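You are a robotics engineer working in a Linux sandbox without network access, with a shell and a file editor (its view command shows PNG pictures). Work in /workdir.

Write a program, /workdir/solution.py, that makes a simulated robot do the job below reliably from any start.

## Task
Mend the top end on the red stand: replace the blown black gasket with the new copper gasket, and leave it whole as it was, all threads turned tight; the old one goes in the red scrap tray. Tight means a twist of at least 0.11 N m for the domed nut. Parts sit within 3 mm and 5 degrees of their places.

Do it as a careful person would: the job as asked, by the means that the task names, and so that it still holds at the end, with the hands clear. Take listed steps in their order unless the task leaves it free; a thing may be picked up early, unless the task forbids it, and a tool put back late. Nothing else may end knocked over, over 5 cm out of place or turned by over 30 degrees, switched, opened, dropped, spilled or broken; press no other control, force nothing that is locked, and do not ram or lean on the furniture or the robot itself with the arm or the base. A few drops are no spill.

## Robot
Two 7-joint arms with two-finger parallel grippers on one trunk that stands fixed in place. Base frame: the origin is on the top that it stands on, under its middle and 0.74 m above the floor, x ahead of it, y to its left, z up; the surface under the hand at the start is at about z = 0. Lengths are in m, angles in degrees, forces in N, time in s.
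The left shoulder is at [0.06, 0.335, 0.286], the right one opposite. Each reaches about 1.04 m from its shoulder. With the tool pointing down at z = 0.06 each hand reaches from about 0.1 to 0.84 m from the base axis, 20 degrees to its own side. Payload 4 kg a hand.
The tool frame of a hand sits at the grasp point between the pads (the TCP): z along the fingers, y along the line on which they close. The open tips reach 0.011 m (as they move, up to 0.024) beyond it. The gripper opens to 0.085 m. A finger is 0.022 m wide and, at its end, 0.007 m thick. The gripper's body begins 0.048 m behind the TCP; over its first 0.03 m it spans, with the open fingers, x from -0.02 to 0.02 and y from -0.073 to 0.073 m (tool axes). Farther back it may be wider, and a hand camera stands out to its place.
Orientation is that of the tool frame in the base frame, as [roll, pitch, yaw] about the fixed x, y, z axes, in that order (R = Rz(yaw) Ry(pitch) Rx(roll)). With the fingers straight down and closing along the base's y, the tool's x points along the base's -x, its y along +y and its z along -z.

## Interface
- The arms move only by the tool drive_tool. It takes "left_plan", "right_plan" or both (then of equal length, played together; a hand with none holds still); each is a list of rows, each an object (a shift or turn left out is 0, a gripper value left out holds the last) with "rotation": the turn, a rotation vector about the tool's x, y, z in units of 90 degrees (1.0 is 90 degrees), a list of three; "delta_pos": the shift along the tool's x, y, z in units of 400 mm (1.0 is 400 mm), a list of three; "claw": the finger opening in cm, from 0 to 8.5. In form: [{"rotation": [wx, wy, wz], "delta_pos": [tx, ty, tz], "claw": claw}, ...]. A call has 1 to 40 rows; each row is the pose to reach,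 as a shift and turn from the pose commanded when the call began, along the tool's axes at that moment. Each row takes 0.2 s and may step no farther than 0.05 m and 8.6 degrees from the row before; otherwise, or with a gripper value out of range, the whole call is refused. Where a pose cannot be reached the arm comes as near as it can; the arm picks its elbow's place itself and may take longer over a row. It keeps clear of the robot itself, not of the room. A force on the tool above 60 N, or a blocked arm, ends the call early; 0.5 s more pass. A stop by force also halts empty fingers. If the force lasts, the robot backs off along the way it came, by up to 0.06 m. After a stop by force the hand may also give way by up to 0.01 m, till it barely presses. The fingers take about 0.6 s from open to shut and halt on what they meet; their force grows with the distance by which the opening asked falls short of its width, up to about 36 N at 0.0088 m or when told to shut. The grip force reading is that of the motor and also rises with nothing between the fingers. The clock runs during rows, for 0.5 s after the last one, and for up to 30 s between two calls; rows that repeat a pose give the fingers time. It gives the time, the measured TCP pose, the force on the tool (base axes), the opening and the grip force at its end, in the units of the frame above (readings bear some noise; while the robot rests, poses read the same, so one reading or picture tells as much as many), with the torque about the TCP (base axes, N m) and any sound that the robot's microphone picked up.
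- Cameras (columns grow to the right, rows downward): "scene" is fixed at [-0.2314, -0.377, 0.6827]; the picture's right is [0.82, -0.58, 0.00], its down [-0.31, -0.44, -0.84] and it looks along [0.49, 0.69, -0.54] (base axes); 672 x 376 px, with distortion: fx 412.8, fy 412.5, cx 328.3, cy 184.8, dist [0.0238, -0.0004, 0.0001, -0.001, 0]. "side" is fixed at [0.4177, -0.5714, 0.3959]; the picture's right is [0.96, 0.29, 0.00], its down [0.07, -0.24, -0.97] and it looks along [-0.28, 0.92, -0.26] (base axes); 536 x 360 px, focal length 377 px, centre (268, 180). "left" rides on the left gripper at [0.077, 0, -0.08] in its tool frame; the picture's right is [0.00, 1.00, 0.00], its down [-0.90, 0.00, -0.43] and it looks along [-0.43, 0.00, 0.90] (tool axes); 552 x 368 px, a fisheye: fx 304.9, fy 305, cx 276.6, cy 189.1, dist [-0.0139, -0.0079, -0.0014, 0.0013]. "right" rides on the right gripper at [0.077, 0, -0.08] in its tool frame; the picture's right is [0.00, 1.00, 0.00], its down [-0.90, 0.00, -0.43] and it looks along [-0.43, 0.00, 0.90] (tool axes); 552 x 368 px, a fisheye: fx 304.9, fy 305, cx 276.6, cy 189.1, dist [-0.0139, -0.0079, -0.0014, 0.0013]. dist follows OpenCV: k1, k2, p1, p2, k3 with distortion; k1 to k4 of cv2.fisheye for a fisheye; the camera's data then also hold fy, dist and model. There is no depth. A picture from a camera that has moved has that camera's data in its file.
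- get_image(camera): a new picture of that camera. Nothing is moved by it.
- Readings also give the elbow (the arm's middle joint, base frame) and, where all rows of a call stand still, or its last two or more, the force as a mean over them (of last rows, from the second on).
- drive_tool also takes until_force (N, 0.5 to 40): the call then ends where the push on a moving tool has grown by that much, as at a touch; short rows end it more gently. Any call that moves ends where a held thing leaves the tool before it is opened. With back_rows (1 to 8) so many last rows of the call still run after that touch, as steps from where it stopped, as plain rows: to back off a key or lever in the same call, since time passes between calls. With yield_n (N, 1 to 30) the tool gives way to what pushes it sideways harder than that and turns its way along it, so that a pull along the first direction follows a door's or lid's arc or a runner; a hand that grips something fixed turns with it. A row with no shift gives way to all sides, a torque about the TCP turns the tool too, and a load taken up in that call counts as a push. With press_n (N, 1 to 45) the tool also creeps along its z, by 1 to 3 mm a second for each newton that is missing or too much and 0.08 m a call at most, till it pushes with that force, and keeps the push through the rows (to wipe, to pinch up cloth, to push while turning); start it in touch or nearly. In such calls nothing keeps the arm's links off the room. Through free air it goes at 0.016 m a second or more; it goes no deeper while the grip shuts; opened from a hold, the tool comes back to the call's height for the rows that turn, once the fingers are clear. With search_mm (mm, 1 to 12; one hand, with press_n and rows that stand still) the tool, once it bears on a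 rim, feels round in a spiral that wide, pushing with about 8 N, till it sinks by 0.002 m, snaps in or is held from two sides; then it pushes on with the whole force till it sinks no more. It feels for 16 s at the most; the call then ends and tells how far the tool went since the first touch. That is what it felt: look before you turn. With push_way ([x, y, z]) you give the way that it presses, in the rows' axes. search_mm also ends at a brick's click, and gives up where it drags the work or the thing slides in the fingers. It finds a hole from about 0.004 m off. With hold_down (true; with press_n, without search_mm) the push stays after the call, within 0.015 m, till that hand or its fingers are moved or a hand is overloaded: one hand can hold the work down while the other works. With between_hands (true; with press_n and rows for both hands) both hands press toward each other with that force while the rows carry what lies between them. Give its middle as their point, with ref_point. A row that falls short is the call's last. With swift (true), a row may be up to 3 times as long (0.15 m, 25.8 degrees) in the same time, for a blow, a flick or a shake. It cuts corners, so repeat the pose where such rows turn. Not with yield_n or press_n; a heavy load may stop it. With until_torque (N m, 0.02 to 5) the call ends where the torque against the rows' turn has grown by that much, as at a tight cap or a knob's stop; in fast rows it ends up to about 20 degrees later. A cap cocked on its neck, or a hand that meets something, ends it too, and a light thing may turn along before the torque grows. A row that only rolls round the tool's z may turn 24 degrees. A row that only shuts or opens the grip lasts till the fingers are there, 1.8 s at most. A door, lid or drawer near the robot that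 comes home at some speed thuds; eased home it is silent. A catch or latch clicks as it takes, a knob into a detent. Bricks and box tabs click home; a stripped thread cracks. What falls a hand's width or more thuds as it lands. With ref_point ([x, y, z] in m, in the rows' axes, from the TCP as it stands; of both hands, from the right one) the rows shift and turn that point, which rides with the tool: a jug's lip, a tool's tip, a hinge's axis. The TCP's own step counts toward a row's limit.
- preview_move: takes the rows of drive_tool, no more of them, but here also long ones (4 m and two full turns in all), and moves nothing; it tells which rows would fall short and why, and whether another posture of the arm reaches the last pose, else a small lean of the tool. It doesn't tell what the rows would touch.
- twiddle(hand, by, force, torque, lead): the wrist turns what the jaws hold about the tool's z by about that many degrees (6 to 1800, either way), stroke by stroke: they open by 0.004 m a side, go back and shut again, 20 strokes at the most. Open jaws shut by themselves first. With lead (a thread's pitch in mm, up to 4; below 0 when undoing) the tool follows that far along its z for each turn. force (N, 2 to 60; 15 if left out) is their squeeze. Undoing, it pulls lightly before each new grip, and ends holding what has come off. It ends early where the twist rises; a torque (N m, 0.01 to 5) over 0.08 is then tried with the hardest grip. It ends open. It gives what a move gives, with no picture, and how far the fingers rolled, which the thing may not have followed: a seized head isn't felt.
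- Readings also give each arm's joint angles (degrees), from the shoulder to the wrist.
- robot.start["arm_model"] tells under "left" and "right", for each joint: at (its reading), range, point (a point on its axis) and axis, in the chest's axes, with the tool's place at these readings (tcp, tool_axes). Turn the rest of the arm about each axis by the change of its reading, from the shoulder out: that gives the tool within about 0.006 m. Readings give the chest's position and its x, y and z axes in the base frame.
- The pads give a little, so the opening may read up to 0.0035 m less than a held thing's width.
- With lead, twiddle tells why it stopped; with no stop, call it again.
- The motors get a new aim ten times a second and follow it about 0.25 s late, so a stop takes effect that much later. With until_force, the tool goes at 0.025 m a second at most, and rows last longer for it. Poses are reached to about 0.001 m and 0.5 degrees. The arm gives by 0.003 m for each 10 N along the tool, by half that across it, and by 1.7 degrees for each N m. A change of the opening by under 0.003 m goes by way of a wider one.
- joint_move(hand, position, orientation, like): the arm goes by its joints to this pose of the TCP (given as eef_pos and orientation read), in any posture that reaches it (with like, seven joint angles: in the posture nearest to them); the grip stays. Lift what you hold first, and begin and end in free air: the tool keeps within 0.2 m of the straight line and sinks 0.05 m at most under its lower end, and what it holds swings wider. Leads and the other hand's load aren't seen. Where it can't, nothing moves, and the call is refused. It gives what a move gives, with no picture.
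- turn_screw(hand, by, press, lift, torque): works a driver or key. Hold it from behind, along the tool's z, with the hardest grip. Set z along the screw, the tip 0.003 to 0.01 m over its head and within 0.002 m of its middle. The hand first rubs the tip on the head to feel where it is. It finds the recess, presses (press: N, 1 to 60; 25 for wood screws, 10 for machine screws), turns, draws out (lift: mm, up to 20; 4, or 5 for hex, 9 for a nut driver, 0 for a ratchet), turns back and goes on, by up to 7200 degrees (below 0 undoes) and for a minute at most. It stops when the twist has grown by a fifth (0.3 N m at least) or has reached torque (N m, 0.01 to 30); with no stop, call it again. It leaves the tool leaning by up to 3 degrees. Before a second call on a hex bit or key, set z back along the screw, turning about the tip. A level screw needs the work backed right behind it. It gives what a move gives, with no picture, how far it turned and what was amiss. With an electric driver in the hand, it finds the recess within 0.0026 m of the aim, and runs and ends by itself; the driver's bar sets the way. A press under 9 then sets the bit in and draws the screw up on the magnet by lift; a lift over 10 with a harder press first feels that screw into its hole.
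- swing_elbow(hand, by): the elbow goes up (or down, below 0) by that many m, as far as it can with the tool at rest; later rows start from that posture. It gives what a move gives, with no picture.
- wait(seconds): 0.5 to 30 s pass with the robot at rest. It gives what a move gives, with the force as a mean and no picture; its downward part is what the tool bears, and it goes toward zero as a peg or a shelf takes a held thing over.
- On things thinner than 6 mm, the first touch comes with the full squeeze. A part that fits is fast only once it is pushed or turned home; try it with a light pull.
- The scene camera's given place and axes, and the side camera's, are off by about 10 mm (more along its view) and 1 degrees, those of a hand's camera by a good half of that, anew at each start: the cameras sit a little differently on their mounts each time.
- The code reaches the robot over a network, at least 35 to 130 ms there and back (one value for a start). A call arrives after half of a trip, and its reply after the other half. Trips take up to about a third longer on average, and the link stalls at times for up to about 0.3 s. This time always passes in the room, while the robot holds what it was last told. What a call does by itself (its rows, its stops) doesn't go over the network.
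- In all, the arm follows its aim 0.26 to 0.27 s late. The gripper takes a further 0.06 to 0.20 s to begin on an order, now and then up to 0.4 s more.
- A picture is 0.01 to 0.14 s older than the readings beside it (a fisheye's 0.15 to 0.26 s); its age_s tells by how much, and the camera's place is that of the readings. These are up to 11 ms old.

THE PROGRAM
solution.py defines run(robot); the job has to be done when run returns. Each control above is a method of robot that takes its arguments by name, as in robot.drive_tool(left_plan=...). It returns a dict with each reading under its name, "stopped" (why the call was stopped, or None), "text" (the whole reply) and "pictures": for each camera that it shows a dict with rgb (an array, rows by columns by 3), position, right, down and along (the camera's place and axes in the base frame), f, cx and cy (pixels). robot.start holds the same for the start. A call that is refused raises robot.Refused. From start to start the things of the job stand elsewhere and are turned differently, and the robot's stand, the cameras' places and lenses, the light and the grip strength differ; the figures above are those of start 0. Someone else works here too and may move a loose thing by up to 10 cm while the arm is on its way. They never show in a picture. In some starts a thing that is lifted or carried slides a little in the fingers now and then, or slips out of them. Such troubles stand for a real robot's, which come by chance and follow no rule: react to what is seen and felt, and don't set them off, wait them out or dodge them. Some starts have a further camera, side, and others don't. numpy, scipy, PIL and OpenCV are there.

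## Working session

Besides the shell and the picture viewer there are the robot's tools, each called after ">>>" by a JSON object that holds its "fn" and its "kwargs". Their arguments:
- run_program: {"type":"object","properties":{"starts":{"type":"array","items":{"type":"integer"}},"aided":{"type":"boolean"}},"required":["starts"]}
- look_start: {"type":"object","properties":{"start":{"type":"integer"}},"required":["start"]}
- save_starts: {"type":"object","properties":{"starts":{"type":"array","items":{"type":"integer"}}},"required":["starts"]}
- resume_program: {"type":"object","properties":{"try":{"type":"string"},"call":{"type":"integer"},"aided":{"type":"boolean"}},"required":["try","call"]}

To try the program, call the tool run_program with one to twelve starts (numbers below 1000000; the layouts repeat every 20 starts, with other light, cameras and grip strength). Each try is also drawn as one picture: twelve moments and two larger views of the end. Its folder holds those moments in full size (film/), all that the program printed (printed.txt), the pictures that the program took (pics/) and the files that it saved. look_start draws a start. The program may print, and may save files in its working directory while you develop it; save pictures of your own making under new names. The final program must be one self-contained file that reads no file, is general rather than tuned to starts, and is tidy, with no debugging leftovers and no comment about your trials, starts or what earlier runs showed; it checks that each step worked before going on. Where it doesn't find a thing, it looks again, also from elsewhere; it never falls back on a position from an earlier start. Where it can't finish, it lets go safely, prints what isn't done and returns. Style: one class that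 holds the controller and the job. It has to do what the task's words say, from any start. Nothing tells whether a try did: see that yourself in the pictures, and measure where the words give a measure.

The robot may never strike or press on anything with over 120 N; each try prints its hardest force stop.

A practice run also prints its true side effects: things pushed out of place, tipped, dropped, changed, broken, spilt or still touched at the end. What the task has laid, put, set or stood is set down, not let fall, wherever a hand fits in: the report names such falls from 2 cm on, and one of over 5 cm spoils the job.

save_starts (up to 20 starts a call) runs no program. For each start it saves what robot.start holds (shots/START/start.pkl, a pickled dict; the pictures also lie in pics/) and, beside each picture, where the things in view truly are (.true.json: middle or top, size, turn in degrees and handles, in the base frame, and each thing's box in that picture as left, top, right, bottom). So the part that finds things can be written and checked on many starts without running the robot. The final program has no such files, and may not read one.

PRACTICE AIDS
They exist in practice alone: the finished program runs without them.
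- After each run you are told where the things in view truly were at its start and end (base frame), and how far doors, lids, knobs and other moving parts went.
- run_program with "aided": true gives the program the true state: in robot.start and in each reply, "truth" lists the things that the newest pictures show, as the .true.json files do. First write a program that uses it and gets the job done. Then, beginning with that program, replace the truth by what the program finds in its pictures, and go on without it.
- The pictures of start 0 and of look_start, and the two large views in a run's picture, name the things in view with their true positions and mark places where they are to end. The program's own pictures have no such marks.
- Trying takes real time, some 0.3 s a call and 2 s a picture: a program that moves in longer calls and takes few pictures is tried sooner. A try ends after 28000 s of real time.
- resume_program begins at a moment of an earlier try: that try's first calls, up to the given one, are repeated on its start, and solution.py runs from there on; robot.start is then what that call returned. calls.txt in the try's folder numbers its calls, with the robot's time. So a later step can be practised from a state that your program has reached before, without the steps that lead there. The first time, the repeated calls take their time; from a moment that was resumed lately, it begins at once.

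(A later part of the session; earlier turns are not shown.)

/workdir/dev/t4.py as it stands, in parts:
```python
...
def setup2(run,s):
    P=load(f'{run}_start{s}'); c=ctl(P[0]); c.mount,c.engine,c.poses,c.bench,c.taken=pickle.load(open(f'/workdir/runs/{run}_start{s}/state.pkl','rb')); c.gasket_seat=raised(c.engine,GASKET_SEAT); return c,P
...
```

```bash
cd /workdir; sed -n 790,1140p dev/job.py; cat dev/tail.py; cat dev/mk.sh
```

```text
                if hand:
                    self.travel(level(place, 0.08), hand[1], opening=0.03)
                    for place in self.domes(self.look(), place, 0.012)[:1]:
                        nut.update(place=place, heading=hand[1], gleam=None)
                        self.taken[nut['name']] = place, NUT_ROOM['radius']
                        return
        raise RuntimeError(f'{nut["name"]} is nowhere to be seen')

    def fetch_nut(self, nut):
        """Picks the nut up from the bench, on the tool's axis. False if that failed."""
        self.travel(level(nut['place'], 0.08), nut['heading'], opening=0.03)
        domes = self.domes(self.look(), nut['place'], 0.012)
        if not domes:
            self.find_nut(nut)
            return False
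        untouched = nut['gleam'] is not None and apart(domes[0] - nut['gleam'], nut['place']) < 0.0012
        if not untouched:
            nut.update(place=domes[0], gleam=None)
        self.travel(level(nut['place'], 0.048), self.heading)
        if self.feel(level(nut['place'], NUT_GRIP), 6):
            self.put_down()
            return False
        self.grip(0.0)
        if not untouched:
            self.centre_nut()
        if not self.holds(NUT_WIDTH):
            self.put_down()
            return False
        self.taken.pop(nut['name'], None)
        return True

    def centre_nut(self):
        """Shuts the fingers on the standing nut from other sides, which slides it onto the tool's axis."""
        middle = self.heading
        for side in (60, -60, 0):
            if self.room(self.place[None], middle + side, NUT_ROOM, ['air'])[0] > 0 or not side:
                if self.reach([(self.place, middle + side, 0, None)]):
                    self.drive(self.regrip(self.place, middle + side))

    def start_nut(self, nut):
        """Sets the held nut over the tip of its stud. False if it does not sink onto the thread."""
        sunk = THREAD_START + NUT_GRIP + 0.002
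        self.measure_stroke(nut)
        if not (self.holds(NUT_WIDTH) and self.move(self.place, nut['high'])
                and self.travel(level(nut['stud'], STUD_TOP + NUT_GRIP + 0.007), nut['high'])):
            return False
        self.feel(level(nut['stud'], sunk - 0.008), 3)
        if self.holds(NUT_WIDTH) and self.tool()[0][2] > sunk:
            self.drive([(*self.here(), None)] * 3, press_n=5, search_mm=3)
        return self.holds(NUT_WIDTH) and self.tool()[0][2] < sunk + 0.002 and apart(self.place, nut['stud']) < 0.004

    def run_down(self, nut):
        """Turns the started nut down until it resists. Gives the degrees turned, or 0 if the thread did not take."""
        stroke = nut['high'] - nut['low']
        way = [(level(nut['stud'], self.place[2]), nut['high'], 0, None)]
        for turned in np.arange(stroke, 3300, stroke):
            end = level(nut['stud'], max(THREAD_START - PITCH * turned / 360, NUT_SEAT) + NUT_GRIP)
            self.drive(way)
            if not self.drive(self.line(self.here(), (end - up(0.0006), nut['low'], 0)), until_torque=0.1):
                turned -= self.heading - nut['low']
                if turned > 1800 or self.tighten(nut) >= TORQUE_ENOUGH:
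                    return turned
            if not self.holds(NUT_WIDTH) or turned - stroke < 600 <= turned and self.comes_off(nut):
                return 0
            way = self.regrip(end, nut['high'])
        return 0

    def tighten(self, nut):
        """Turns the gripped nut on in small steps until the twist is reached or the jaws begin to give.

        Gives the highest twist that lasted for three steps."""
        place, twists, narrowest = level(nut['stud'], self.place[2]), [], self.opening()
        for _ in range(36):
            if self.heading - 4 < nut['low']:
                self.drive(self.regrip(place, self.heading + 60))
            self.drive([(place, self.heading - 4, 0, None)] * 2)
            twists.append(self.reading['right_moment'][2])
            narrowest = min(narrowest, self.opening())
            giving = narrowest < NUT_WIDTH + 0.0005 and self.opening() > narrowest + 0.001
            if len(twists) >= 3 and (np.mean(twists[-3:]) > TORQUE_AIM or giving):
                break
        nut['flats'] = self.heading + 12
        return float(np.convolve(twists, np.ones(3) / 3, 'valid').max()) if self.holds(NUT_WIDTH) else 0.0

    def put_on_nut(self, nut):
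        for _ in range(2 * ATTEMPTS):
            if not self.fetch_nut(nut):
                continue
            turned = self.start_nut(nut) and self.run_down(nut)
            if turned > 1800:
                self.drive(self.regrip(level(nut['stud'], NUT_SEAT + NUT_GRIP), self.heading))
                self.tighten(nut)
                self.release()
                return
            if self.holds(NUT_WIDTH) and apart(self.place, nut['stud']) < 0.004 and not self.comes_off(nut):
                self.unscrew(nut, self.tool()[0][2] - NUT_GRIP - 0.001)
            self.park_nut(nut)
        raise RuntimeError(f'{nut["name"]} does not go onto its stud')

    def put_on_nuts(self):
        for nut in self.nuts:
            self.put_on_nut(nut)

    def check_nuts(self):
        """Goes over all nuts crosswise once more, now that the head is drawn down, and measures their twist."""
        for nut in self.nuts:
            for _ in range(3):
                self.travel(level(nut['stud'], 0.225), nut['high'] - (nut['high'] - nut['flats']) % 60, opening=NUT_OPEN)
                self.feel(level(nut['stud'], NUT_SEAT + NUT_GRIP), 8)
                self.grip(0.0)
                twist = self.tighten(nut)
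                self.release()
                if twist >= TORQUE_ENOUGH:
                    print(f'{nut["name"]} is tight: {twist:.2f} N m')
                    break
            else:
                raise RuntimeError(f'{nut["name"]} bears only {twist:.2f} N m')

    # ---------------------------------------------------------------- head and gaskets

    @staticmethod
    def head_headings(pose):
        return bearing(pose[1][:, 1]) + np.array([0, 180])

    def grasps(self, model, pose):
        """Yields the hand's poses that can take the part, the best first."""
        if model is HEAD:
            for heading in self.head_headings(pose):
                yield pose[0] + pose[1] @ HEAD_GRIP, heading, 0
            return
        heading, tab = bearing(pose[1][:, 0]) + 90, pose[0] + pose[1] @ TAB_GRIP
        if tab[2] < 0.012:
            yield level(tab, max(tab[2] - 0.002, 0) + tip_reach(TAB_WIDTH)), heading, 0
            return
        for lean in (15, 10, 5, 0):
            yield tab - 0.017 * tool_axes(heading, lean)[:, 2], heading, lean

    def approach(self, model):
        """Hovers over the part's grip and sees the part from there. Gives its pose and the grasp."""
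        for _ in range(ATTEMPTS):
            self.untwist()
            pose = self.poses[model['name']]
            hand = self.first_reachable(self.grasps(model, pose))
            views = []
            if hand:
                hover = max(hand[0][2] + 0.085, 0.22 if apart(hand[0], self.engine[0]) < 0.1 else 0)
                self.travel(level(hand[0], hover), *hand[1:], opening=HEAD_OPEN if model is HEAD else TAB_OPEN)
                views.append(self.look())
            seen = self.find(model, *views)
            if hand and apart(self.place, hand[0]) < 0.001 and np.linalg.norm(seen[0] - pose[0]) < 0.012:
                hand = self.first_reachable(self.grasps(model, seen))
                if hand and abs(hand[1] - self.heading) < 7:
                    return seen, hand
        raise RuntimeError(f'the {model["name"]} is out of reach')

    def take(self, model, pose, hand):
        """Grips the part below the hovering hand and lifts it clear. False if it is not in the fingers then."""
        width, force = (HEAD_WIDTH, 15) if model is HEAD else (TAB_WIDTH, 6)
        self.move(level(hand[0], self.place[2]), *hand[1:])
        self.settle()
        if self.feel(hand[0], force / 2 + 1):
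            blocked = self.place[2] > hand[0][2] + 0.005
            self.move(self.place + up(0.05 if blocked else 0.0013))
            if blocked:
                return False
        if model is OLD_GASKET and self.seated(pose, GASKET_SEAT):
            close = self.best_fit(self.look(), model, [self.gasket_seat], 'xyZ')
            if close and apart(close[0], self.engine[0]) < 0.002:
                self.gasket_seat = pose = close
        self.grip(0.0)
        self.note_held(model, pose)
        if self.holds(width):
            self.feel(self.place + up(0.012), 10 + force)
        if self.holds(width) and apart(pose[0], self.engine[0]) < 0.03:
            if model is HEAD and self.seated(self.poses[OLD_GASKET['name']], GASKET_SEAT):
                self.leave_gasket()
            clear = self.place + up(STUD_TOP + 0.014 - self.held_pose()[0][2] + 0.07 * np.sin(np.radians(tilt(pose))))
            for _ in range(ATTEMPTS):
                if not self.feel(clear, force) or not self.holds(width):
                    break
        if self.holds(width) and self.see_held() and (apart(pose[0], self.engine[0]) > 0.03
                                                      or self.held_pose()[0][2] > STUD_TOP + 0.004):
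            return True
        self.put_down()
        return False

    def leave_gasket(self):
        """Raises the held head most of the way up the studs. If the old gasket comes along, starts over."""
        low, heading = self.place, self.heading
        rim = self.gasket_seat[0] + GASKET_RIM @ self.gasket_seat[1].T
        for _ in range(ATTEMPTS):
            self.feel(low + up(0.06), 15)
            view = self.look()
            shown = self.project(view, rim[self.visible(view, rim)])
            if not self.holds(HEAD_WIDTH) or not len(shown) or np.median(self.sample(view, shown[None])) < DARK:
                return
            self.feel(low - up(0.014), 8)
            self.feel(low - up(0.008), 25)
            self.drive([(self.place + (x, y, 0), heading + angle, 0, None) for x, y, angle in (
                (0.002, 0, 0), (-0.002, 0, 0), (0, 0.002, 0), (0, -0.002, 0), (0, 0, 3), (0, 0, -3), (0, 0, 0)) for _ in range(3)])

    def seated(self, pose, height):
        return (np.linalg.norm(pose[0] - self.engine[0] - up(height)) < 0.003
                and Rotation.from_matrix(pose[1] @ self.engine[1].T).magnitude() < np.radians(4))

    def lower_onto_studs(self, seat, width, force):
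        """Threads the held part over the studs and lets go of it on its seat. False if it did not get there."""
        hand = self.first_reachable([self.hand_for((level(seat[0], STUD_TOP + 0.012), seat[1]))])
        if not hand or not self.travel(*hand):
            return False
        for attempt in range(2 * ATTEMPTS):
            if not self.holds(width) or not self.see_held():
                return False
            place, heading, lean = self.hand_for(seat)
            height = self.held_pose()[0][2] - seat[0][2]
            if height < 0.003:
                self.release()
                return True
            self.move(place + up(height + (0.002 if attempt else -0.003)), heading, lean)
            if not attempt:
                self.settle()
            self.feel(place - up(0.004), force + attempt / 2)
            if self.holds(width) and attempt % 2 and self.held_pose()[0][2] > STUD_TOP - 0.006:
                self.drive([(*self.here(), None)] * 3, press_n=5, search_mm=4)
                self.feel(level(self.place, place[2] - 0.004), force)
        return False

    def park_head(self):
        if not (self.holds(HEAD_WIDTH) and self.set_down(HEAD['name'], HEAD_ROOM, [self.heading], HEAD_WIDTH, 8)):
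            self.put_down()

    def take_off_head(self):
        for _ in range(ATTEMPTS):
            pose, hand = self.approach(HEAD)
            if pose[0][2] < 0.01:
                self.taken[HEAD['name']] = pose[0], HEAD_ROOM['radius']
                return
            if self.take(HEAD, pose, hand):
                self.park_head()
        raise RuntimeError('the head does not come off')

    def put_on_head(self):
        for _ in range(ATTEMPTS):
            pose, hand = self.approach(HEAD)
            if self.seated(pose, HEAD_SEAT):
                self.taken.pop(HEAD['name'], None)
                return
            if self.take(HEAD, pose, hand) and not self.lower_onto_studs(raised(self.engine, HEAD_SEAT), HEAD_WIDTH, 8):
                self.move(level(self.place, max(self.place[2], STUD_TOP + 0.014 + HEAD_GRIP[2])), step=0.01)
                self.park_head()
        raise RuntimeError('the head does not go onto its seat')

    def lay_in_tray(self):
        """Lays the held gasket flat in the tray, whichever way round the arm can. False if it is not let go there."""
        for _ in range(ATTEMPTS):
            tray = self.find(TRAY)
            if not self.holds(TAB_WIDTH) or not self.see_held():
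                return False
            ways = sorted((tray[1], tray[1] @ turn('z', 180)), key=lambda axes: -axes[:, 1] @ self.engine[1][:, 1])
            goals = [self.hand_for((level(tray[0], TRAY_FLOOR) + axes @ (0, 0.019, 0), axes)) for axes in ways]
            hand = self.first_reachable((place, heading, min(lean, most)) for most in (30, 8) for place, heading, lean in goals)
            if not hand:
                raise RuntimeError('the scrap tray is out of reach')
            if not self.travel(hand[0] + up(0.04), *hand[1:]):
                return False
            still = self.best_fit(self.look(), TRAY, [tray], 'xyZ')
            if still and apart(still[0], tray[0]) < 0.008:
                self.feel(hand[0] - up(0.003), 3)
                if not self.see_held():
                    return False
                if self.in_tray(self.held_pose()):
                    self.release()
                    return True
        return False

    def in_tray(self, pose):
        tray = self.poses[TRAY['name']]
        outline = (pose[0] + OLD_GASKET['points'] @ pose[1].T - tray[0]) @ tray[1]
        return bool((np.abs(outline) < [0.061, 0.084, 0.02]).all())

    def scrap_old_gasket(self):
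        for _ in range(ATTEMPTS):
            pose, hand = self.approach(OLD_GASKET)
            if not self.take(OLD_GASKET, pose, hand):
                continue
            if not self.lay_in_tray():
                self.put_down()
            self.move(level(self.place, max(self.place[2], 0.2)))
            view = self.look()
            self.find(TRAY, view)
            if self.in_tray(self.find(OLD_GASKET, view)):
                return
        raise RuntimeError('the old gasket does not get into the tray')

    def put_on_new_gasket(self):
        for _ in range(ATTEMPTS):
            pose, hand = self.approach(NEW_GASKET)
            if self.seated(pose, GASKET_SEAT):
                return
            if self.take(NEW_GASKET, pose, hand) and not self.lower_onto_studs(self.gasket_seat, TAB_WIDTH, 3):
                self.put_down()
        raise RuntimeError('the new gasket does not go onto its seat')

    def inspect(self):
        """A last look from above, with the hand clear: the head on its seat, the old gasket in the tray."""
        self.move(level(self.place, 0.3))
        for view in self.look_around(self.engine[0]):
            pose = self.best_fit(view, ENGINE, [self.engine], 'xyzZ')
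            if pose and self.seated(pose, 0):
                self.find(TRAY, view)
                if not self.in_tray(self.find(OLD_GASKET, view)):
                    self.scrap_old_gasket()
                return
        raise RuntimeError('the top end does not look whole')

    # ---------------------------------------------------------------- the job

    def repair(self):
        steps = [('find the parts', self.survey),
                 ('take off the nuts', self.take_off_nuts),
                 ('lift off the head', self.take_off_head),
                 ('put the old gasket in the scrap tray', self.scrap_old_gasket),
                 ('lay the new gasket', self.put_on_new_gasket),
                 ('put the head back', self.put_on_head),
                 ('screw on the nuts', self.put_on_nuts),
                 ('check that the nuts are tight', self.check_nuts),
                 ('inspect the work', self.inspect)]
        for done, (_, step) in enumerate(steps):
            try:
                step()
            except (RuntimeError, self.robot.Refused) as trouble:
                print(f'Stopped: {trouble}. Not done: {", ".join(name for name, _ in steps[done:])}.')
                self.give_up()
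                return
        print('The top end is mended.')

    def give_up(self):
        try:
            self.adopt_measured_pose()
            self.put_down()
            self.move(level(self.place, max(self.place[2], 0.3)))
        except (RuntimeError, self.robot.Refused) as trouble:
            print(f'The hand could not be drawn clear: {trouble}.')


def run(robot):
    TopEndRepair(robot).repair()


# ---- development logging (not part of the final program)
import pickle, sys, traceback, time
LOG = open('log.txt', 'w', buffering=1)
def fmt(x, d=1):
    if isinstance(x, dict): return x.get('name', 'dict')
    if isinstance(x, tuple) and len(x) == 2 and getattr(x[1], 'shape', None) == (3, 3):
        return f'{fmt(x[0])}/{np.round(Rotation.from_matrix(x[1]).as_euler("xyz", degrees=True), 1).tolist()}'.replace(' ', '')
    if isinstance(x, np.ndarray) and x.shape == (3,): return str(np.round(x * 1000, d).tolist()).replace(' ', '')
    if isinstance(x, (tuple, list)) and len(x) < 5: return '(' + ' '.join(fmt(y) for y in x) + ')'
    if isinstance(x, (float, np.floating)): return f'{x:.3f}'
    if isinstance(x, (bool, np.bool_, int, str, type(None))): return str(x)
    return '.'
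def chain():
    f, names = sys._getframe(2), []
    while f:
        if f.f_code.co_name in vars(TopEndRepair) and f.f_code.co_name not in ('repair', 'drive', 'move'): names.append(f.f_code.co_name)
        f = f.f_back
    return names
class Spy:
    def __init__(s, robot): s.r, s.start, s.Refused, s.n, s.last, s.k = robot, robot.start, robot.Refused, 0, robot.start, 0
    def __getattr__(s, name):
        def call(**kw):
            r = getattr(s.r, name)(**kw); s.k += 1
            if name == 'preview_move':
                if r.get('right hand would fall short'): print('      preview', len(kw['right_plan']), str(r['right hand would fall short'])[:110], file=LOG)
            elif name == 'get_image':
                p = dict(r['pictures'][kw['camera']]); p.update({k: v for k, v in s.last.items() if k.startswith('right_') or k == 't'})
                p['truth'], p['tag'] = r.get('truth'), '.'.join(chain()[::-1][:-1][-2:]); pickle.dump(p, open(f'v{s.n:03d}.pkl', 'wb'))
                print(f'   PIC {s.n} {p["tag"]}', file=LOG); s.n += 1
            else:
                s.last = r; o = {k: v for k, v in kw.items() if k not in ('right_plan', 'position', 'orientation', 'like')}
                sound = {k: v for k, v in r.items() if 'sound' in k or 'heard' in k}
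                print(f'#{s.k} {r["t"]:.1f} {"<".join(chain()[:2])} n{len(kw.get("right_plan", []))} {fmt(np.array(r["right_eef_pos"]))} h{wrap(r["right_orientation"][2]):.1f} F{r["right_contact_force"]} M{r["right_moment"]} o{r["right_opening"]*1000:.1f} g{r["right_grasp_force"]} {o or ""} {"STOP " + r["stopped"][:110] if r["stopped"] else ""} {sound or ""} J{r["right_joint angles"]}'.replace(', ', ','), file=LOG)
            return r
        return call
def traced(name):
    inner = getattr(TopEndRepair, name)
    def outer(self, *a, **k):
        try: out = inner(self, *a, **k)
        except Exception as e:
            print(f'  = {name} RAISED {e!r}', file=LOG); raise
        extra = ''
        if name == 'see_held' and self.held: extra = fmt(self.held_pose()) + ' rel ' + fmt(self.held[1:])
        if name == 'measure_engine' and self.engine: extra = fmt(self.engine) + str(self.mount.round(4)); pickle.dump((self.mount, self.engine, self.poses, self.bench, self.taken), open('state.pkl', 'wb'))
        if name in ('measure_stroke', 'park_nut', 'fetch_nut', 'find_nut'): extra = ' '.join(f'{k}={fmt(v)}' for k, v in a[0].items() if k != 'name')
        print(f'  = {name}({" ".join(fmt(x) for x in a if not (isinstance(x, dict) and "image" in x))}) -> {fmt(out)} {extra}', file=LOG)
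        return out
    setattr(TopEndRepair, name, outer)
for _name in TRACE:
    if hasattr(TopEndRepair, _name): traced(_name)
def run(robot):
    try: TopEndRepair(Spy(robot)).repair()
    except Exception:
        print(traceback.format_exc()[-900:]); print(traceback.format_exc(), file=LOG)
#!/bin/bash
cd /workdir/dev
{ cat job.py; echo; echo "TRACE = 'leave_gasket take_from_stud comes_off measure_engine measure_stroke unscrew park_nut find_nut fetch_nut start_nut run_down tighten approach take see_held spot domes lower_onto_studs set_down in_tray lay_in_tray put_down choose_spot $*'.split()"; cat tail.py; } > ../solution.py
python -c "import ast;ast.parse(open('/workdir/solution.py').read())"
```

```bash
cd /workdir/dev; cat t0.py; echo ------; cat t4.py; echo ------; cat t6.py; echo -----; cat tools.py; echo ----; cat t5.py; ls ../runs | tail -50; cat sh.sh lg.sh
```

```text
from q1 import *
import job, time, json
from job import *
class Fake:
    class Refused(Exception): pass
    def __init__(s,p): s.start=p; s.p=p
    def get_image(s,camera): return {'pictures':{'right':s.p}}
    def preview_move(s,**k): return {}
def ctl(p):
    p=dict(p); p.setdefault('right_joint angles',[0]*7)
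    return TopEndRepair(Fake(p))
def view(c,p):
    c.robot.p=p; c.reading=p; v=c.look(); v['tag']=p['tag']; v['rgb']=p['rgb']; v['truth']=p.get('truth'); return v
def things(s):
    T={}
    for f in glob.glob(f'/workdir/shots/{s%20}/pics/*.true.json'):
        for x in json.load(open(f))['things']: T[x['name']]=x
    return T
def tr(v,name):
    for x in v['truth'] or []:
        if x['name']==name: return x
def over(c,v,model,pose,half=130,zoom=2.5):
    seen,px,n=c.outline(v,model,pose); u,w=c.project(v,pose[0][None])[0]
    M=np.array([[zoom,0,-(u-half)*zoom],[0,zoom,-(w-half)*zoom]],float)
    im=cv2.warpAffine(v['rgb'],M,(int(2*half*zoom),)*2,flags=cv2.INTER_CUBIC); im=(255*(im/255.)**0.7).astype(np.uint8)
    for p in px: cv2.circle(im,tuple(np.rint(M@[*p,1]).astype(int)),1,(0,255,0),-1)
    return im
if __name__=='__main__':
    P=load('012_start1'); print([p['tag'] for p in P]); print(P[0].keys())
    for r in sorted(glob.glob('/workdir/runs/008*')): print(r,[p['tag'] for p in load(os.path.basename(r))][:9])
    print(things(1))
------
from t2 import *
def setup2(run,s):
    P=load(f'{run}_start{s}'); c=ctl(P[0]); c.mount,c.engine,c.poses,c.bench,c.taken=pickle.load(open(f'/workdir/runs/{run}_start{s}/state.pkl','rb')); c.gasket_seat=raised(c.engine,GASKET_SEAT); return c,P
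def sw(c,v,pts):
    ok=c.visible(v,pts); return np.median(c.sample(v,c.project(v,pts[ok])[None])[0],axis=0).round(2).tolist() if ok.any() else None
if __name__=='__main__':
  ims=[]
  for s in (31,47,48,57,60,61,64,39):
    c,P=setup2('014',s); out=[]
    for p in P:
        v=view(c,p); T=truth(v,OLD_GASKET)
        if p['tag'].startswith('scrap') and T and len(out)<5 and p['right_grasp_force']<5:
            if s==31: T=c.gasket_seat
            out.append((round(T[0][2],2),sw(c,v,T[0]+OLD_GASKET['swatch']@T[1].T)[1]))
    p=[p for p in P if p['tag']=='take.see_held'][0]; v=view(c,p)
    strip=c.engine[0]+np.array([(x,0.0492,0.096) for x in np.arange(-0.02,0.021,0.005)])@c.engine[1].T
    fin=c.engine[0]+np.array([(x,0.055,0.094) for x in np.arange(-0.02,0.021,0.005)])@c.engine[1].T
    print(s,str(out).replace('np.float64',''),'strip',sw(c,v,strip),sw(c,v,fin))
    ims.append(crop(fixed(p,c.mount),strip[4],50,4,0.7))
  c,P=setup2('014',61)
  for p in P:
    if p['tag'].endswith(('park_nut','fetch_nut')) and apart(np.array(p['right_eef_pos']),np.array([0.1746,0.0449,0]))<0.01: ims.append(crop(fixed(p,c.mount),np.array([0.1746,0.0449,0.01]),50,4,1))
  montage(ims,4,'a')
  c,P=setup2('014',47); v=view(c,P[17]); near=c.poses['scrap tray']
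  for g in [near,*c.search(v,TRAY,near[0],0.03)]:
    f=c.fit([v],TRAY,g); print(g[0].round(3),f[0].round(4),round(c.agreement(v,TRAY,f),2),c.outline(v,TRAY,f)[0].mean().round(2))
------
from t4 import *
def blobs(self, view, near, radius, cell=0.0005, z=0.009, dbg=False):
    grid = np.arange(-radius - 0.02, radius + 0.02, cell)
    image, valid = self.from_above(view, level(near, z), grid)
    distance = np.hypot(*np.mgrid[-40:41, -40:41]) * cell
    def mean(values, inner, outer):
        ring = ((distance >= inner) & (distance < outer)).astype(np.float32)
        return cv2.filter2D(values, -1, ring / ring.sum())
    shade = cv2.GaussianBlur(np.log(image.mean(2).clip(0) + 0.05), (0, 0), 1)
    busy = (np.minimum(np.hypot(*np.gradient(shade)) / 0.06, 1) * valid).astype(np.float32)
    inner, outer = mean(busy, 0, 0.009), mean(busy, 0.011, 0.017)
    merit = inner - outer
    peaks = (merit == ndimage.maximum_filter(merit, 25)) & (merit > 0.15) & ndimage.binary_erosion(valid, iterations=10)
    out = [(level(near + [grid[column], grid[row], 0]), inner[row, column], outer[row, column]) for row, column in np.argwhere(peaks)]
    return sorted((o for o in out if apart(o[0], near) < radius), key=lambda o: apart(o[0], near))
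if __name__=='__main__':
  N=pickle.load(open('N14.pkl','rb')); last=None; E=[]
  for s,i,n in N:
    if s!=last: c,P=setup2('014',s); last=s
    v=view(c,P[i]); d=blobs(c,v,n,0.012)
    h=bearing(c.tool()[1][:,1])+90
    if d: e=(d[0][0]-n)@turn('z',h)*1e3; E.append([*e[:2],d[0][1],d[0][2]])
    else: print(s,i,'none')
  E=np.array(E); print(E.mean(0).round(2),E.std(0).round(2),E.min(0).round(2),E.max(0).round(2))
  # high views
  for s in (31,39,47,48,57,60,61,64):
    c,P=setup2('014',s)
    for i,p in enumerate(P):
        if p['right_eef_pos'][2]>0.28 and i>5:
            v=view(c,p); nuts=[np.array(x['centre']) for x in p['truth'] if 'domed' in x['name'] and x['centre'][2]<0.02]
            t=time.time(); d=blobs(c,v,c.engine[0],0.2); t=time.time()-t
            def g(pl): return ndimage.map_coordinates(c.bench['ground'],((pl-c.bench['points'][0,0])[1::-1]/CELL)[:,None],order=1)[0]
            hit=[(round(min(apart(o[0],n) for n in nuts)*1e3,1) if nuts else 99,round(float(o[1]),2),round(float(o[2]),2),round(g(o[0])*1e3)) for o in d]
            print(s,i,p['tag'][-12:],len(nuts),'T',[h for h in hit if h[0]<5],'F',[h[1:] for h in hit if h[0]>=5 and h[3]>2],len(hit),round(t,1))
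-----
import pickle,glob,sys,os
import numpy as np, cv2
from scipy.spatial.transform import Rotation as Rot
def load(run,pat='*'):
    d=f'/workdir/runs/{run}'
    return [pickle.load(open(f,'rb')) for f in sorted(glob.glob(f'{d}/v{pat}.pkl'))]
def cam_axes(p):
    return np.array([p['right'],p['down'],p['along']],float).T
def project(p,X,C=None,A=None):
    C=np.array(p['position']) if C is None else C
    A=cam_axes(p) if A is None else A
    v=(np.atleast_2d(X)-C)@A
    if p.get('model')=='fisheye':
        r=np.hypot(v[:,0],v[:,1]); th=np.arctan2(r,v[:,2]); k=p['dist']
        td=th*(1+k[0]*th**2+k[1]*th**4+k[2]*th**6+k[3]*th**8)
        s=td/np.maximum(r,1e-12)
        return np.c_[p['f']*v[:,0]*s+p['cx'],p['fy']*v[:,1]*s+p['cy']]
    x=v[:,0]/v[:,2];y=v[:,1]/v[:,2]
    if p.get('model')=='radial':
        k=p['dist'];r2=x*x+y*y;g=1+k[0]*r2+k[1]*r2*r2+k[4]*r2**3
        x,y=x*g+2*k[2]*x*y+k[3]*(r2+2*x*x),y*g+k[2]*(r2+2*y*y)+2*k[3]*x*y
    return np.c_[p['f']*x+p['cx'],p.get('fy',p['f'])*y+p['cy']]
def crop(p,X,half=100,zoom=3,gamma=1.0):
    u,v=project(p,X)[0]
    M=np.array([[zoom,0,-(u-half)*zoom],[0,zoom,-(v-half)*zoom]],float)
    im=cv2.warpAffine(p['rgb'],M,(int(2*half*zoom),int(2*half*zoom)),flags=cv2.INTER_CUBIC)
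    return (255*(im/255.)**gamma).astype(np.uint8)
def montage(ims,cols,name,labels=None):
    h=max(i.shape[0] for i in ims);w=max(i.shape[1] for i in ims)
    rows=(len(ims)+cols-1)//cols
    W=np.zeros((rows*h,cols*w,3),np.uint8)
    for k,i in enumerate(ims):
        if i.ndim==2: i=np.dstack([i]*3)
        i=np.ascontiguousarray(i)
        if labels: 
            i=i.copy(); cv2.putText(i,str(labels[k]),(3,14),0,0.5,(255,255,0),1,cv2.LINE_AA)
        W[(k//cols)*h:(k//cols)*h+i.shape[0],(k%cols)*w:(k%cols)*w+i.shape[1]]=i
    cv2.imwrite(f'/workdir/pics/{name}.png',W[:,:,::-1])
from scipy.optimize import least_squares
def rays_cam(p,uv):
    uv=np.atleast_2d(uv).astype(float)
    x=(uv[:,0]-p['cx'])/p['f'];y=(uv[:,1]-p['cy'])/p['fy'];td=np.hypot(x,y);th=td.copy();k=p['dist']
    for i in range(6): th=td/(1+k[0]*th**2+k[1]*th**4+k[2]*th**6+k[3]*th**8)
    s=np.sin(th)/np.maximum(td,1e-9)
    return np.c_[x*s,y*s,np.cos(th)]
def corr(p,m):
    A=Rot.from_matrix(cam_axes(p)).as_matrix()
    return np.array(p['position'])+A@m[:3],A@Rot.from_rotvec(m[3:6]).as_matrix()
def fixed(p,m):
    C,A=corr(p,m);q=dict(p);q['position']=C;q['right'],q['down'],q['along']=A.T;return q
def sift_cal(P,verbose=True):
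    sift=cv2.SIFT_create(contrastThreshold=0.02,enable_precise_upscale=True)
    F=[]
    for p in P:
        g=cv2.cvtColor(p['rgb'],cv2.COLOR_RGB2GRAY);mask=np.full(g.shape,255,np.uint8);mask[225:]=0
        k,d=sift.detectAndCompute(g,mask);F.append((rays_cam(p,[x.pt for x in k]),d))
    M=[];bf=cv2.BFMatcher()
    for i in range(len(P)):
        for j in range(i):
            if np.linalg.norm(np.array(P[i]['position'])-P[j]['position'])<0.03: continue
            m=[(a.queryIdx,a.trainIdx) for a,b in bf.knnMatch(F[i][1],F[j][1],k=2) if a.distance<0.7*b.distance]
            if len(m)>3: m=np.array(m);M.append((i,j,F[i][0][m[:,0]],F[j][0][m[:,1]]))
    def res(m):
        cs=[corr(p,m) for p in P];out=[]
        for i,j,a,b in M:
            a=a@cs[i][1].T;b=b@cs[j][1].T;t=cs[j][0]-cs[i][0]
            na=np.cross(t,a);nb=np.cross(t,b)
            out.append(305*(na*b).sum(1)/np.sqrt((na**2).sum(1)+(nb**2).sum(1)))
        return np.concatenate(out)
    m=np.zeros(6)
    for fs in (5,1.5,0.5):
        r=least_squares(res,m,loss='cauchy',f_scale=fs,x_scale=[0.001]*3+[0.003]*3);m=r.x
    e=res(m)
    if verbose: print('n',len(e),'inl',(abs(e)<1).sum(),'rms',e[abs(e)<1].std().round(2),'t',(m[:3]*1000).round(2),'w',np.degrees(m[3:]).round(2))
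    return m
def ortho(p,O,U,V,hu,hv,res=0.0002,grid=0.005,gamma=1.0):
    a=np.arange(-hu,hu+1e-9,res);b=np.arange(-hv,hv+1e-9,res)
    X=np.array(O)+a[None,:,None]*np.array(U)-b[:,None,None]*np.array(V)
    uv=project(p,X.reshape(-1,3)).reshape(len(b),len(a),2).astype(np.float32)
    im=cv2.remap(p['rgb'],uv[...,0],uv[...,1],cv2.INTER_CUBIC)
    im=(255*(im/255.)**gamma).astype(np.uint8)
    if grid:
        for x in np.arange(-int(hu/grid),int(hu/grid)+1):
            for y in np.arange(-int(hv/grid),int(hv/grid)+1):
                c=(int(round((x*grid+hu)/res)),int(round((hv-y*grid)/res)))
                cv2.circle(im,c,2 if x%2==0 and y%2==0 else 0,(255,0,255) if x and y else (0,255,0),-1)
    return im
----
from t4 import *
# dome views: collect
import re
N=[]
for s in (31,39,47,48,57,60,61,64):
    c,P=setup2('014',s)
    for i,p in enumerate(P):
        if p['tag'].endswith(('park_nut','fetch_nut')) and p['truth']:
            t=np.array(p['right_eef_pos']); nuts=[np.array(x['centre']) for x in p['truth'] if 'domed' in x['name'] and apart(np.array(x['centre']),t)<0.006 and x['centre'][2]<0.02]
            if nuts: N.append((s,i,level(nuts[0])))
pickle.dump(N,open('N14.pkl','wb')); print(len(N))
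ims=[];lab=[]
for s,i,n in N:
    c,P=setup2('014',s) if not ims or s!=last else (c,P); last=s
    v=view(c,P[i]); d=c.domes(v,n,0.012)
    if len(ims)<40:
        ims.append(crop(fixed(P[i],c.mount),n+up(0.012),50,1.6,1)); lab.append(f'{s}.{i} '+(str(((d[0]-n)[:2]*1e3).round(1)) if d else 'NONE'))
    if not d: print(s,i,'none')
montage(ims,8,'a',lab)
008_start0
008_start11
008_start15
008_start17
008_start19
008_start7
008_start8
008_start9
009_start0
009_start8
010_start8
011_start8
012_start1
012_start17
012_start19
012_start23
012_start24
012_start46
012_start50
012_start7
012_start8
013_start27
013_start28
013_start37
013_start40
013_start41
013_start44
014_start31
014_start39
014_start47
014_start48
014_start57
014_start60
014_start61
014_start64
015_start31
016_start47
017_start57
018_start100
018_start102
018_start103
018_start105
018_start106
018_start107
018_start108
018_start109
018_start111
018_start112
018_start116
018_start117
#!/bin/bash
# sh.sh run start first-call last-call [width]
awk -v a=$3 -v b=$4 '/^#/{n=substr($1,2)+0} n>=a && n<=b' /workdir/runs/$1_start$2/log.txt | sed -E 's/ +J\[[^]]*\]//; s/stopped in row ([0-9]+) \(right hand\): the (.{22}).*/r\1 \2/; s/until_//; s/[{}'"'"']//g' | cut -c1-${5:-180}
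#!/bin/bash
# lg.sh run start from-pattern count width
sed -n "/$3/,\$p" /workdir/runs/$1_start$2/log.txt | head -${4:-40} | sed -E 's/ +J\[[^]]*\]//; s/stopped in row ([0-9]+) \(right hand\): the (.{22}).*/r\1 \2/; s/until_//; s/[{}'"'"']//g' | cut -c1-${5:-190}
```

```bash
cd /workdir/dev; cat mock2.py; cat x1.py
```

```text
from t0 import *
import os
if os.environ.get('SOL'):
    os.makedirs('/tmp/mock',exist_ok=True); os.chdir('/tmp/mock'); exec(open('/workdir/solution.py').read())
import random
class World:
    class Refused(Exception): pass
    def __init__(s,n,P,slip=()):
        s.start=pickle.load(open(f'/workdir/shots/{n%20}/start.pkl','rb')); s.l={k:v for k,v in s.start.items() if k!='pictures'}
        s.p=np.array(s.l['right_eef_pos']); s.R=Rotation.from_euler('xyz',s.l['right_orientation'],degrees=True).as_matrix()
        s.h=s.l['right_joint angles'][6]+bearing(s.p-RIGHT_BASE); s.o=0.085; s.t=0; s.calls=0; s.held=None; s.mz=0; s.E=eng(n); T=things(n); s.maxrot=0
        g=T['new copper gasket']; R=turn('z',g['yaw']+90)
        s.poses={'head':(s.E+up(HEAD_SEAT),np.eye(3)),'old gasket':(s.E+up(GASKET_SEAT),np.eye(3)),'new gasket':(np.array(g['centre'])+R@[0,0.0105,-0.001],R),'scrap tray':(level(T['scrap tray']['top']),turn('z',T['scrap tray']['yaw']+90)),'top end':(s.E,np.eye(3))}
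        s.nuts=[{'p':s.E+[x/1000,y/1000,NUT_SEAT],'t':0.} for x,y in STUDS]; s.slip=list(slip); s.log=[]
    def out(s,stopped=None):
        s.l.update(right_eef_pos=s.p.tolist(),right_orientation=Rotation.from_matrix(s.R).as_euler('xyz',degrees=True).tolist(),right_opening=s.o,right_grasp_force=30 if s.held else 0,stopped=stopped,right_moment=[0,0,s.mz],t=s.t)
        s.l['right_joint angles']=[bearing(s.p-RIGHT_BASE)]+[0]*5+[s.h-bearing(s.p-RIGHT_BASE)]; assert abs(s.l['right_joint angles'][6])<170,s.l['right_joint angles']; return dict(s.l)
    def floor(s,name,p):
        if apart(p,s.E)<0.01: return HEAD_SEAT if name=='head' else GASKET_SEAT
        return 0.004 if apart(p,s.poses['scrap tray'][0])<0.05 else 0
    def letgo(s):
        if isinstance(s.held,dict):
            if s.held['t'] is None: s.log.append(('nut drop',round(s.held['p'][2],4))); s.held['p']=level(s.held['p'])
        elif s.held:
            n=s.held[0]; p,R=s.poses[n]; f=s.floor(n,p); s.log.append((n,round(p[2]-f,4))); s.poses[n]=level(p,f),turn('z',bearing(R[:,0]))
        s.held=None
    def claw(s,o):
        if s.held:
            if o>s.o: s.letgo(); s.o=o
            return
        s.o=o
        if o>0.005: return
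        for n in s.nuts:
            if apart(n['p'],s.p)<0.004 and abs(s.p[2]-NUT_GRIP-n['p'][2])<0.006: s.held=n; s.o=NUT_WIDTH; s.dz=s.p[2]-n['p'][2]; return
        for n,g,w in(('head',HEAD_GRIP,HEAD_WIDTH),('old gasket',TAB_GRIP,TAB_WIDTH),('new gasket',TAB_GRIP,TAB_WIDTH)):
            p,R=s.poses[n]
            if np.linalg.norm(p+R@g-s.p-(0 if n=='head' else 0.017)*s.R[:,2])<0.009: s.held=(n,(p-s.p)@s.R,s.R.T@R); s.o=w; return
    def drive_tool(s,right_plan,until_force=None,until_torque=None,**kw):
        assert 0<len(right_plan)<=40; json.dumps(right_plan); s.calls+=1; s.t+=0.6
        p=np.zeros(3);Q=Rotation.identity();p0,R0=s.p,s.R
        for r in right_plan:
            q=np.array(r['delta_pos'])*.4;W=Rotation.from_rotvec(np.array(r['rotation'])*90,degrees=True); w=(Q.inv()*W).as_rotvec(degrees=True); s.maxrot=max(s.maxrot,np.linalg.norm(r['rotation'])*90)
            assert np.linalg.norm(q-p)<=0.05 and (np.linalg.norm(w)<=8.6 or (np.hypot(*w[:2])<0.5 and abs(w[2])<=24 and np.linalg.norm(q-p)<0.002)),(q-p,w)
            s.t+=max(0.2,np.linalg.norm(q-p)/0.025 if until_force else 0); p,Q=q,W
            s.p=p0+R0@p; s.R=R0@Q.as_matrix(); dh=wrap(bearing(s.R[:,1])+90-s.h); s.h+=dh; s.mz=0
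            if 'claw' in r:
                assert 0<=r['claw']<=8.5; s.t+=0.3*(abs(r['claw']/100-s.o)>0.003); s.claw(r['claw']/100)
            force='the force on the tool changed by as much as was asked; the commanded pose now lies on the row\'s line'
            if isinstance(s.held,dict):
                n=s.held
                if n['t'] is not None:
                    n['t']+=dh; n['p'][2]=NUT_SEAT+PITCH*max(n['t'],0)/360
                    if n['t']<0:
                        s.mz=-n['t']*0.012
                        if until_torque and s.mz>until_torque: return s.out('measured')
                    if n['t']>2230: n['t']=None
                    elif until_force and s.p[2]-s.dz-n['p'][2]>0.002: s.p[2]=n['p'][2]+s.dz+0.002; return s.out(force)
                else:
                    f=THREAD_START if any(apart(s.p,s.E+[x/1000,y/1000,0])<0.003 for x,y in STUDS) else 0
                    n['p']=s.p-up(s.dz)
                    if n['p'][2]<=f+1e-4 and f and dh<0: n['t']=2200.
                    if n['p'][2]<f and until_force: s.p[2]=f+s.dz; n['p'][2]=f; return s.out(force)
            elif s.held:
                n,a,b=s.held; s.poses[n]=s.p+s.R@a,s.R@b; f=s.floor(n,s.poses[n][0])
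                if s.poses[n][0][2]<f-0.0005:
                    assert until_force,(n,s.poses[n][0]); s.p[2]+=f-s.poses[n][0][2]; s.poses[n]=s.p+s.R@a,s.R@b; return s.out(force)
            if s.held and s.slip and s.t>s.slip[0] and s.p[2]>0.235 and not (isinstance(s.held,dict) and s.held['t'] is not None):
                s.slip.pop(0); s.letgo(); s.o=0; return s.out('the held thing left the tool; measured')
        return s.out()
    def joint_move(s,**k): json.dumps(k); return s.out()
    def preview_move(s,right_plan): assert len(right_plan)<=40; json.dumps(right_plan); return {}
    def get_image(s,camera): return {'pictures':{'right':s.pic}}
class M(TopEndRepair):
    def look(s):
        if not s.queue: return 'mock'
        p=s.queue.pop(0); s.world.pic=p; keep=s.reading; s.reading=p; v=super().look(); s.reading=keep; return v
    def best_fit(s,v,m,g,free):
        if v!='mock': return super().best_fit(v,m,g,free)
        return s.world.poses[m['name']]
    def spot(s,v,m,near,r):
        if v!='mock': return super().spot(v,m,near,r)
        p=s.world.poses[m['name']]; return p if apart(p[0],near)<r else None
    def leave_gasket(s): pass
    def domes(s,v,near,r): return sorted([level(n['p']) for n in s.world.nuts if n['p'][2]<0.01 and apart(n['p'],near)<r],key=lambda p:apart(p,near))
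if __name__=='__main__':
  for a in sys.argv[1:]:
    n,*slip=map(int,a.split(',')); P=load(f'012_start{n}'); w=World(n,P,slip); c=M(Spy(w) if os.environ.get('SOL') else w); c.world=w; c.queue=P[:6]; c.repair(); print(n,round(w.t),w.calls,round(w.maxrot),w.log,[round(x['t'] or 0) for x in w.nuts])

def run(robot):
    spy = Spy(robot); c = TopEndRepair(spy)
    def T(tag, *names):
        r = spy.get_image(camera='right')
        print('TRUTH', tag, [(x['name'][:8], x.get('centre'), x.get('tilt'), x.get('yaw'), x.get('foot_top_z')) for x in r['truth'] if any(n in x['name'] for n in names)], file=LOG)
        return {x['name']: x for x in r['truth']}
    try:
        if robot.start['right_opening'] > 0.06:
            n = ('black g', 'cylinder h'); p0 = c.place.copy(); c.heading = 90.1; c.lean = 0
            T('grip', *n)
            for dz in (0.012, 0.04, 0.075):
                c.feel(p0 + up(dz), 25); T(f'lift{dz}', *n)
            p = c.place.copy(); h = c.heading
            for name, moves in (('x', [((0.003, 0, 0), 0), ((-0.003, 0, 0), 0)]), ('y', [((0, 0.003, 0), 0), ((0, -0.003, 0), 0)]), ('yaw', [((0, 0, 0), 4), ((0, 0, 0), -4)])):
                for d, a in moves:
                    c.drive([(p + d, h + a, 0, None)] * 2); T(f'wiggle {name}', *n)
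                c.drive([(p, h, 0, None)] * 2)
            c.feel(p0 + up(0.105), 15); T('top', *n)
        else:
            n = ('black g',)
            for k, (press, ask, how) in enumerate(((0.0, 0.0195, 'tab'), (0.0015, 0.0195, 'tab'), (0.003, 0.0195, 'tab'), (0.0015, 0.017, 'tab'), (0.0015, 0.0, 'tab'), (0.0015, 0.068, 'wide'), (0.0015, 0.0, 'wide'))):
                g = T(f'try {press} {ask} {how}', *n)['blown black gasket']; R = turn('z', g['yaw'] + 90); mid = level(g['centre']) + R @ [0, 0.0105, 0]
                at = mid + R @ ((0, -0.062, 0) if how == 'tab' else (0, 0, 0)); op = 0.028 if how == 'tab' else 0.077
                c.drive(c.line(c.here(), (level(at, 0.05), g['yaw'] + 180, 0), opening=op)); c.settle()
                c.feel(level(at, 0.01), 3); c.move(c.place - up(press)); c.grip(ask); T('gripped', *n)
                c.move(c.place + up(0.015), step=0.004); T('lifted', *n)
                c.feel(c.place - up(0.02), 2); c.grip(op); c.move(level(c.place, 0.06))
            for by in (0.3,):
                r = spy.swing_elbow(hand='right', by=by); print(r['text'][:300], file=LOG)
    except Exception:
        print(traceback.format_exc()[-900:])
```

```bash
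cd /workdir/dev; cat > t11.py <<'E'
from t4 import *
c,P=setup2('018',103)
for i,p in enumerate(P):
    n=[x for x in p['truth'] if 'domed' in x['name'] and x['centre'][2]<0.02]
    print(i,p['tag'],np.round(p['right_eef_pos'],3),round(p['right_orientation'][2]),len(n))
print([x for x in P[-1]['truth'] if 'domed' in x['name']])
print([x['name'] for x in P[0]['truth']])
E
python t11.py; grep -n "STOP" ../runs/018_start10[237]/log.txt ../runs/018_start112/log.txt ../runs/01[234]_*/log.txt | grep "left the" | cut -c1-200
```

```text
0 survey.look_from [0.25 0.08 0.42] -180 0
1 measure_engine.look_from [0.298 0.101 0.3  ] -180 0
2 measure_engine.look_from [0.288 0.092 0.3  ] 90 0
3 measure_engine.look_from [0.278 0.102 0.3  ] 0 0
4 measure_engine.look_from [0.367 0.102 0.339] 0 0
5 measure_engine.look_from [0.288 0.111 0.3  ] -90 0
6 take_off_nuts.park_nut [0.397 0.129 0.08 ] 0 1
7 take_off_nuts.park_nut [0.286 0.228 0.08 ] 60 2
8 look_around.look_from [0.242 0.256 0.299] 60 3
9 park_nut.find_nut [0.394 0.144 0.08 ] -30 3
10 look_around.look_from [0.211 0.203 0.299] -120 3
11 park_nut.find_nut [0.426 0.11  0.079] 45 3
12 look_around.look_from [0.201 0.244 0.302] 150 3
13 park_nut.find_nut [0.384 0.137 0.08 ] -15 3
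14 look_around.look_from [0.255 0.214 0.301] -30 3
15 look_around.look_from [0.213 0.202 0.401] -120 3
16 look_around.look_from [0.202 0.245 0.4  ] 150 3
17 park_nut.find_nut [0.387 0.138 0.08 ] -15 3
18 look_around.look_from [0.255 0.214 0.401] -31 3
[{'name': 'domed nut', 'centre': [0.288, 0.23, 0.009], 'size': [0.017, 0.017, 0.018], 'yaw': 3.0, 'tilt': 0, 'foot_top_z': [0.0, 0.018]}, {'name': 'domed nut', 'centre': [0.352, 0.16, 0.007], 'size': [0.017, 0.017, 0.018], 'yaw': -163.0, 'tilt': 99, 'foot_top_z': [-0.006, 0.02]}, {'name': 'domed nut', 'centre': [0.261, 0.076, 0.182], 'size': [0.017, 0.017, 0.018], 'yaw': -90.0, 'tilt': 0, 'foot_top_z': [0.173, 0.191]}, {'name': 'domed nut', 'centre': [0.398, 0.129, 0.009], 'size': [0.017, 0.017, 0.018], 'yaw': -60.0, 'tilt': 0, 'foot_top_z': [0.0, 0.018]}]
['new copper gasket', 'finned cylinder head', 'camshaft', 'rocker carrier', 'domed nut', 'domed nut', 'domed nut', 'domed nut', 'blown black gasket', 'scrap tray', 'beige shorts', 'red scrap tray']
../runs/018_start102/log.txt:416:#403 959.4 travel<measure_stroke n23 [208.7,236.1,239.6] h-33.4 F[-1.2,0.0,0.0] M[0.0,-0.05,0.0] o0.0 g30.4  STOP stopped in row 21 (right hand): the held thing left t
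../runs/018_start103/log.txt:106:#107 387.0 travel<set_down n33 [227.2,229.2,67.6] h59.6 F[0.4,-0.5,-0.1] M[-0.03,-0.04,-0.01] o0.0 g30.7  STOP stopped in row 32 (right hand): the held thing left the 
../runs/018_start107/log.txt:413:#403 961.7 travel<measure_stroke n24 [286.2,272.9,240.3] h10.8 F[1.1,-0.1,-0.6] M[-0.01,0.0,0.0] o0.0 g32.7  STOP stopped in row 17 (right hand): the held thing left t
../runs/018_start112/log.txt:258:#250 621.0 travel<lower_onto_studs n24 [315.2,105.9,262.0] h90.2 F[-0.5,0.3,0.5] M[-0.01,0.01,0.04] o0.0 g28.6  STOP stopped in row 14 (right hand): the held thing lef
../runs/014_start48/log.txt:324:#327 786.4 travel<set_down n23 [207.2,230.3,239.9] h-75.2 F[0.4,0.0,0.0] M[-0.03,-0.04,0.02] o0.2 g21.0  STOP stopped in row 5 (right hand): the held thing left the too
../runs/014_start60/log.txt:333:#335 851.8 travel<set_down n21 [162.7,237.0,239.1] h-63.6 F[-0.3,0.1,0.6] M[-0.03,-0.05,0.03] o0.0 g14.7  STOP stopped in row 5 (right hand): the held thing left the to
../runs/014_start64/log.txt:281:#286 674.6 travel<set_down n22 [208.7,74.9,236.4] h-80.1 F[-0.5,-0.5,-0.6] M[0.0,0.01,0.0] o0.0 g21.7  STOP stopped in row 5 (right hand): the held thing left the tool;
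```

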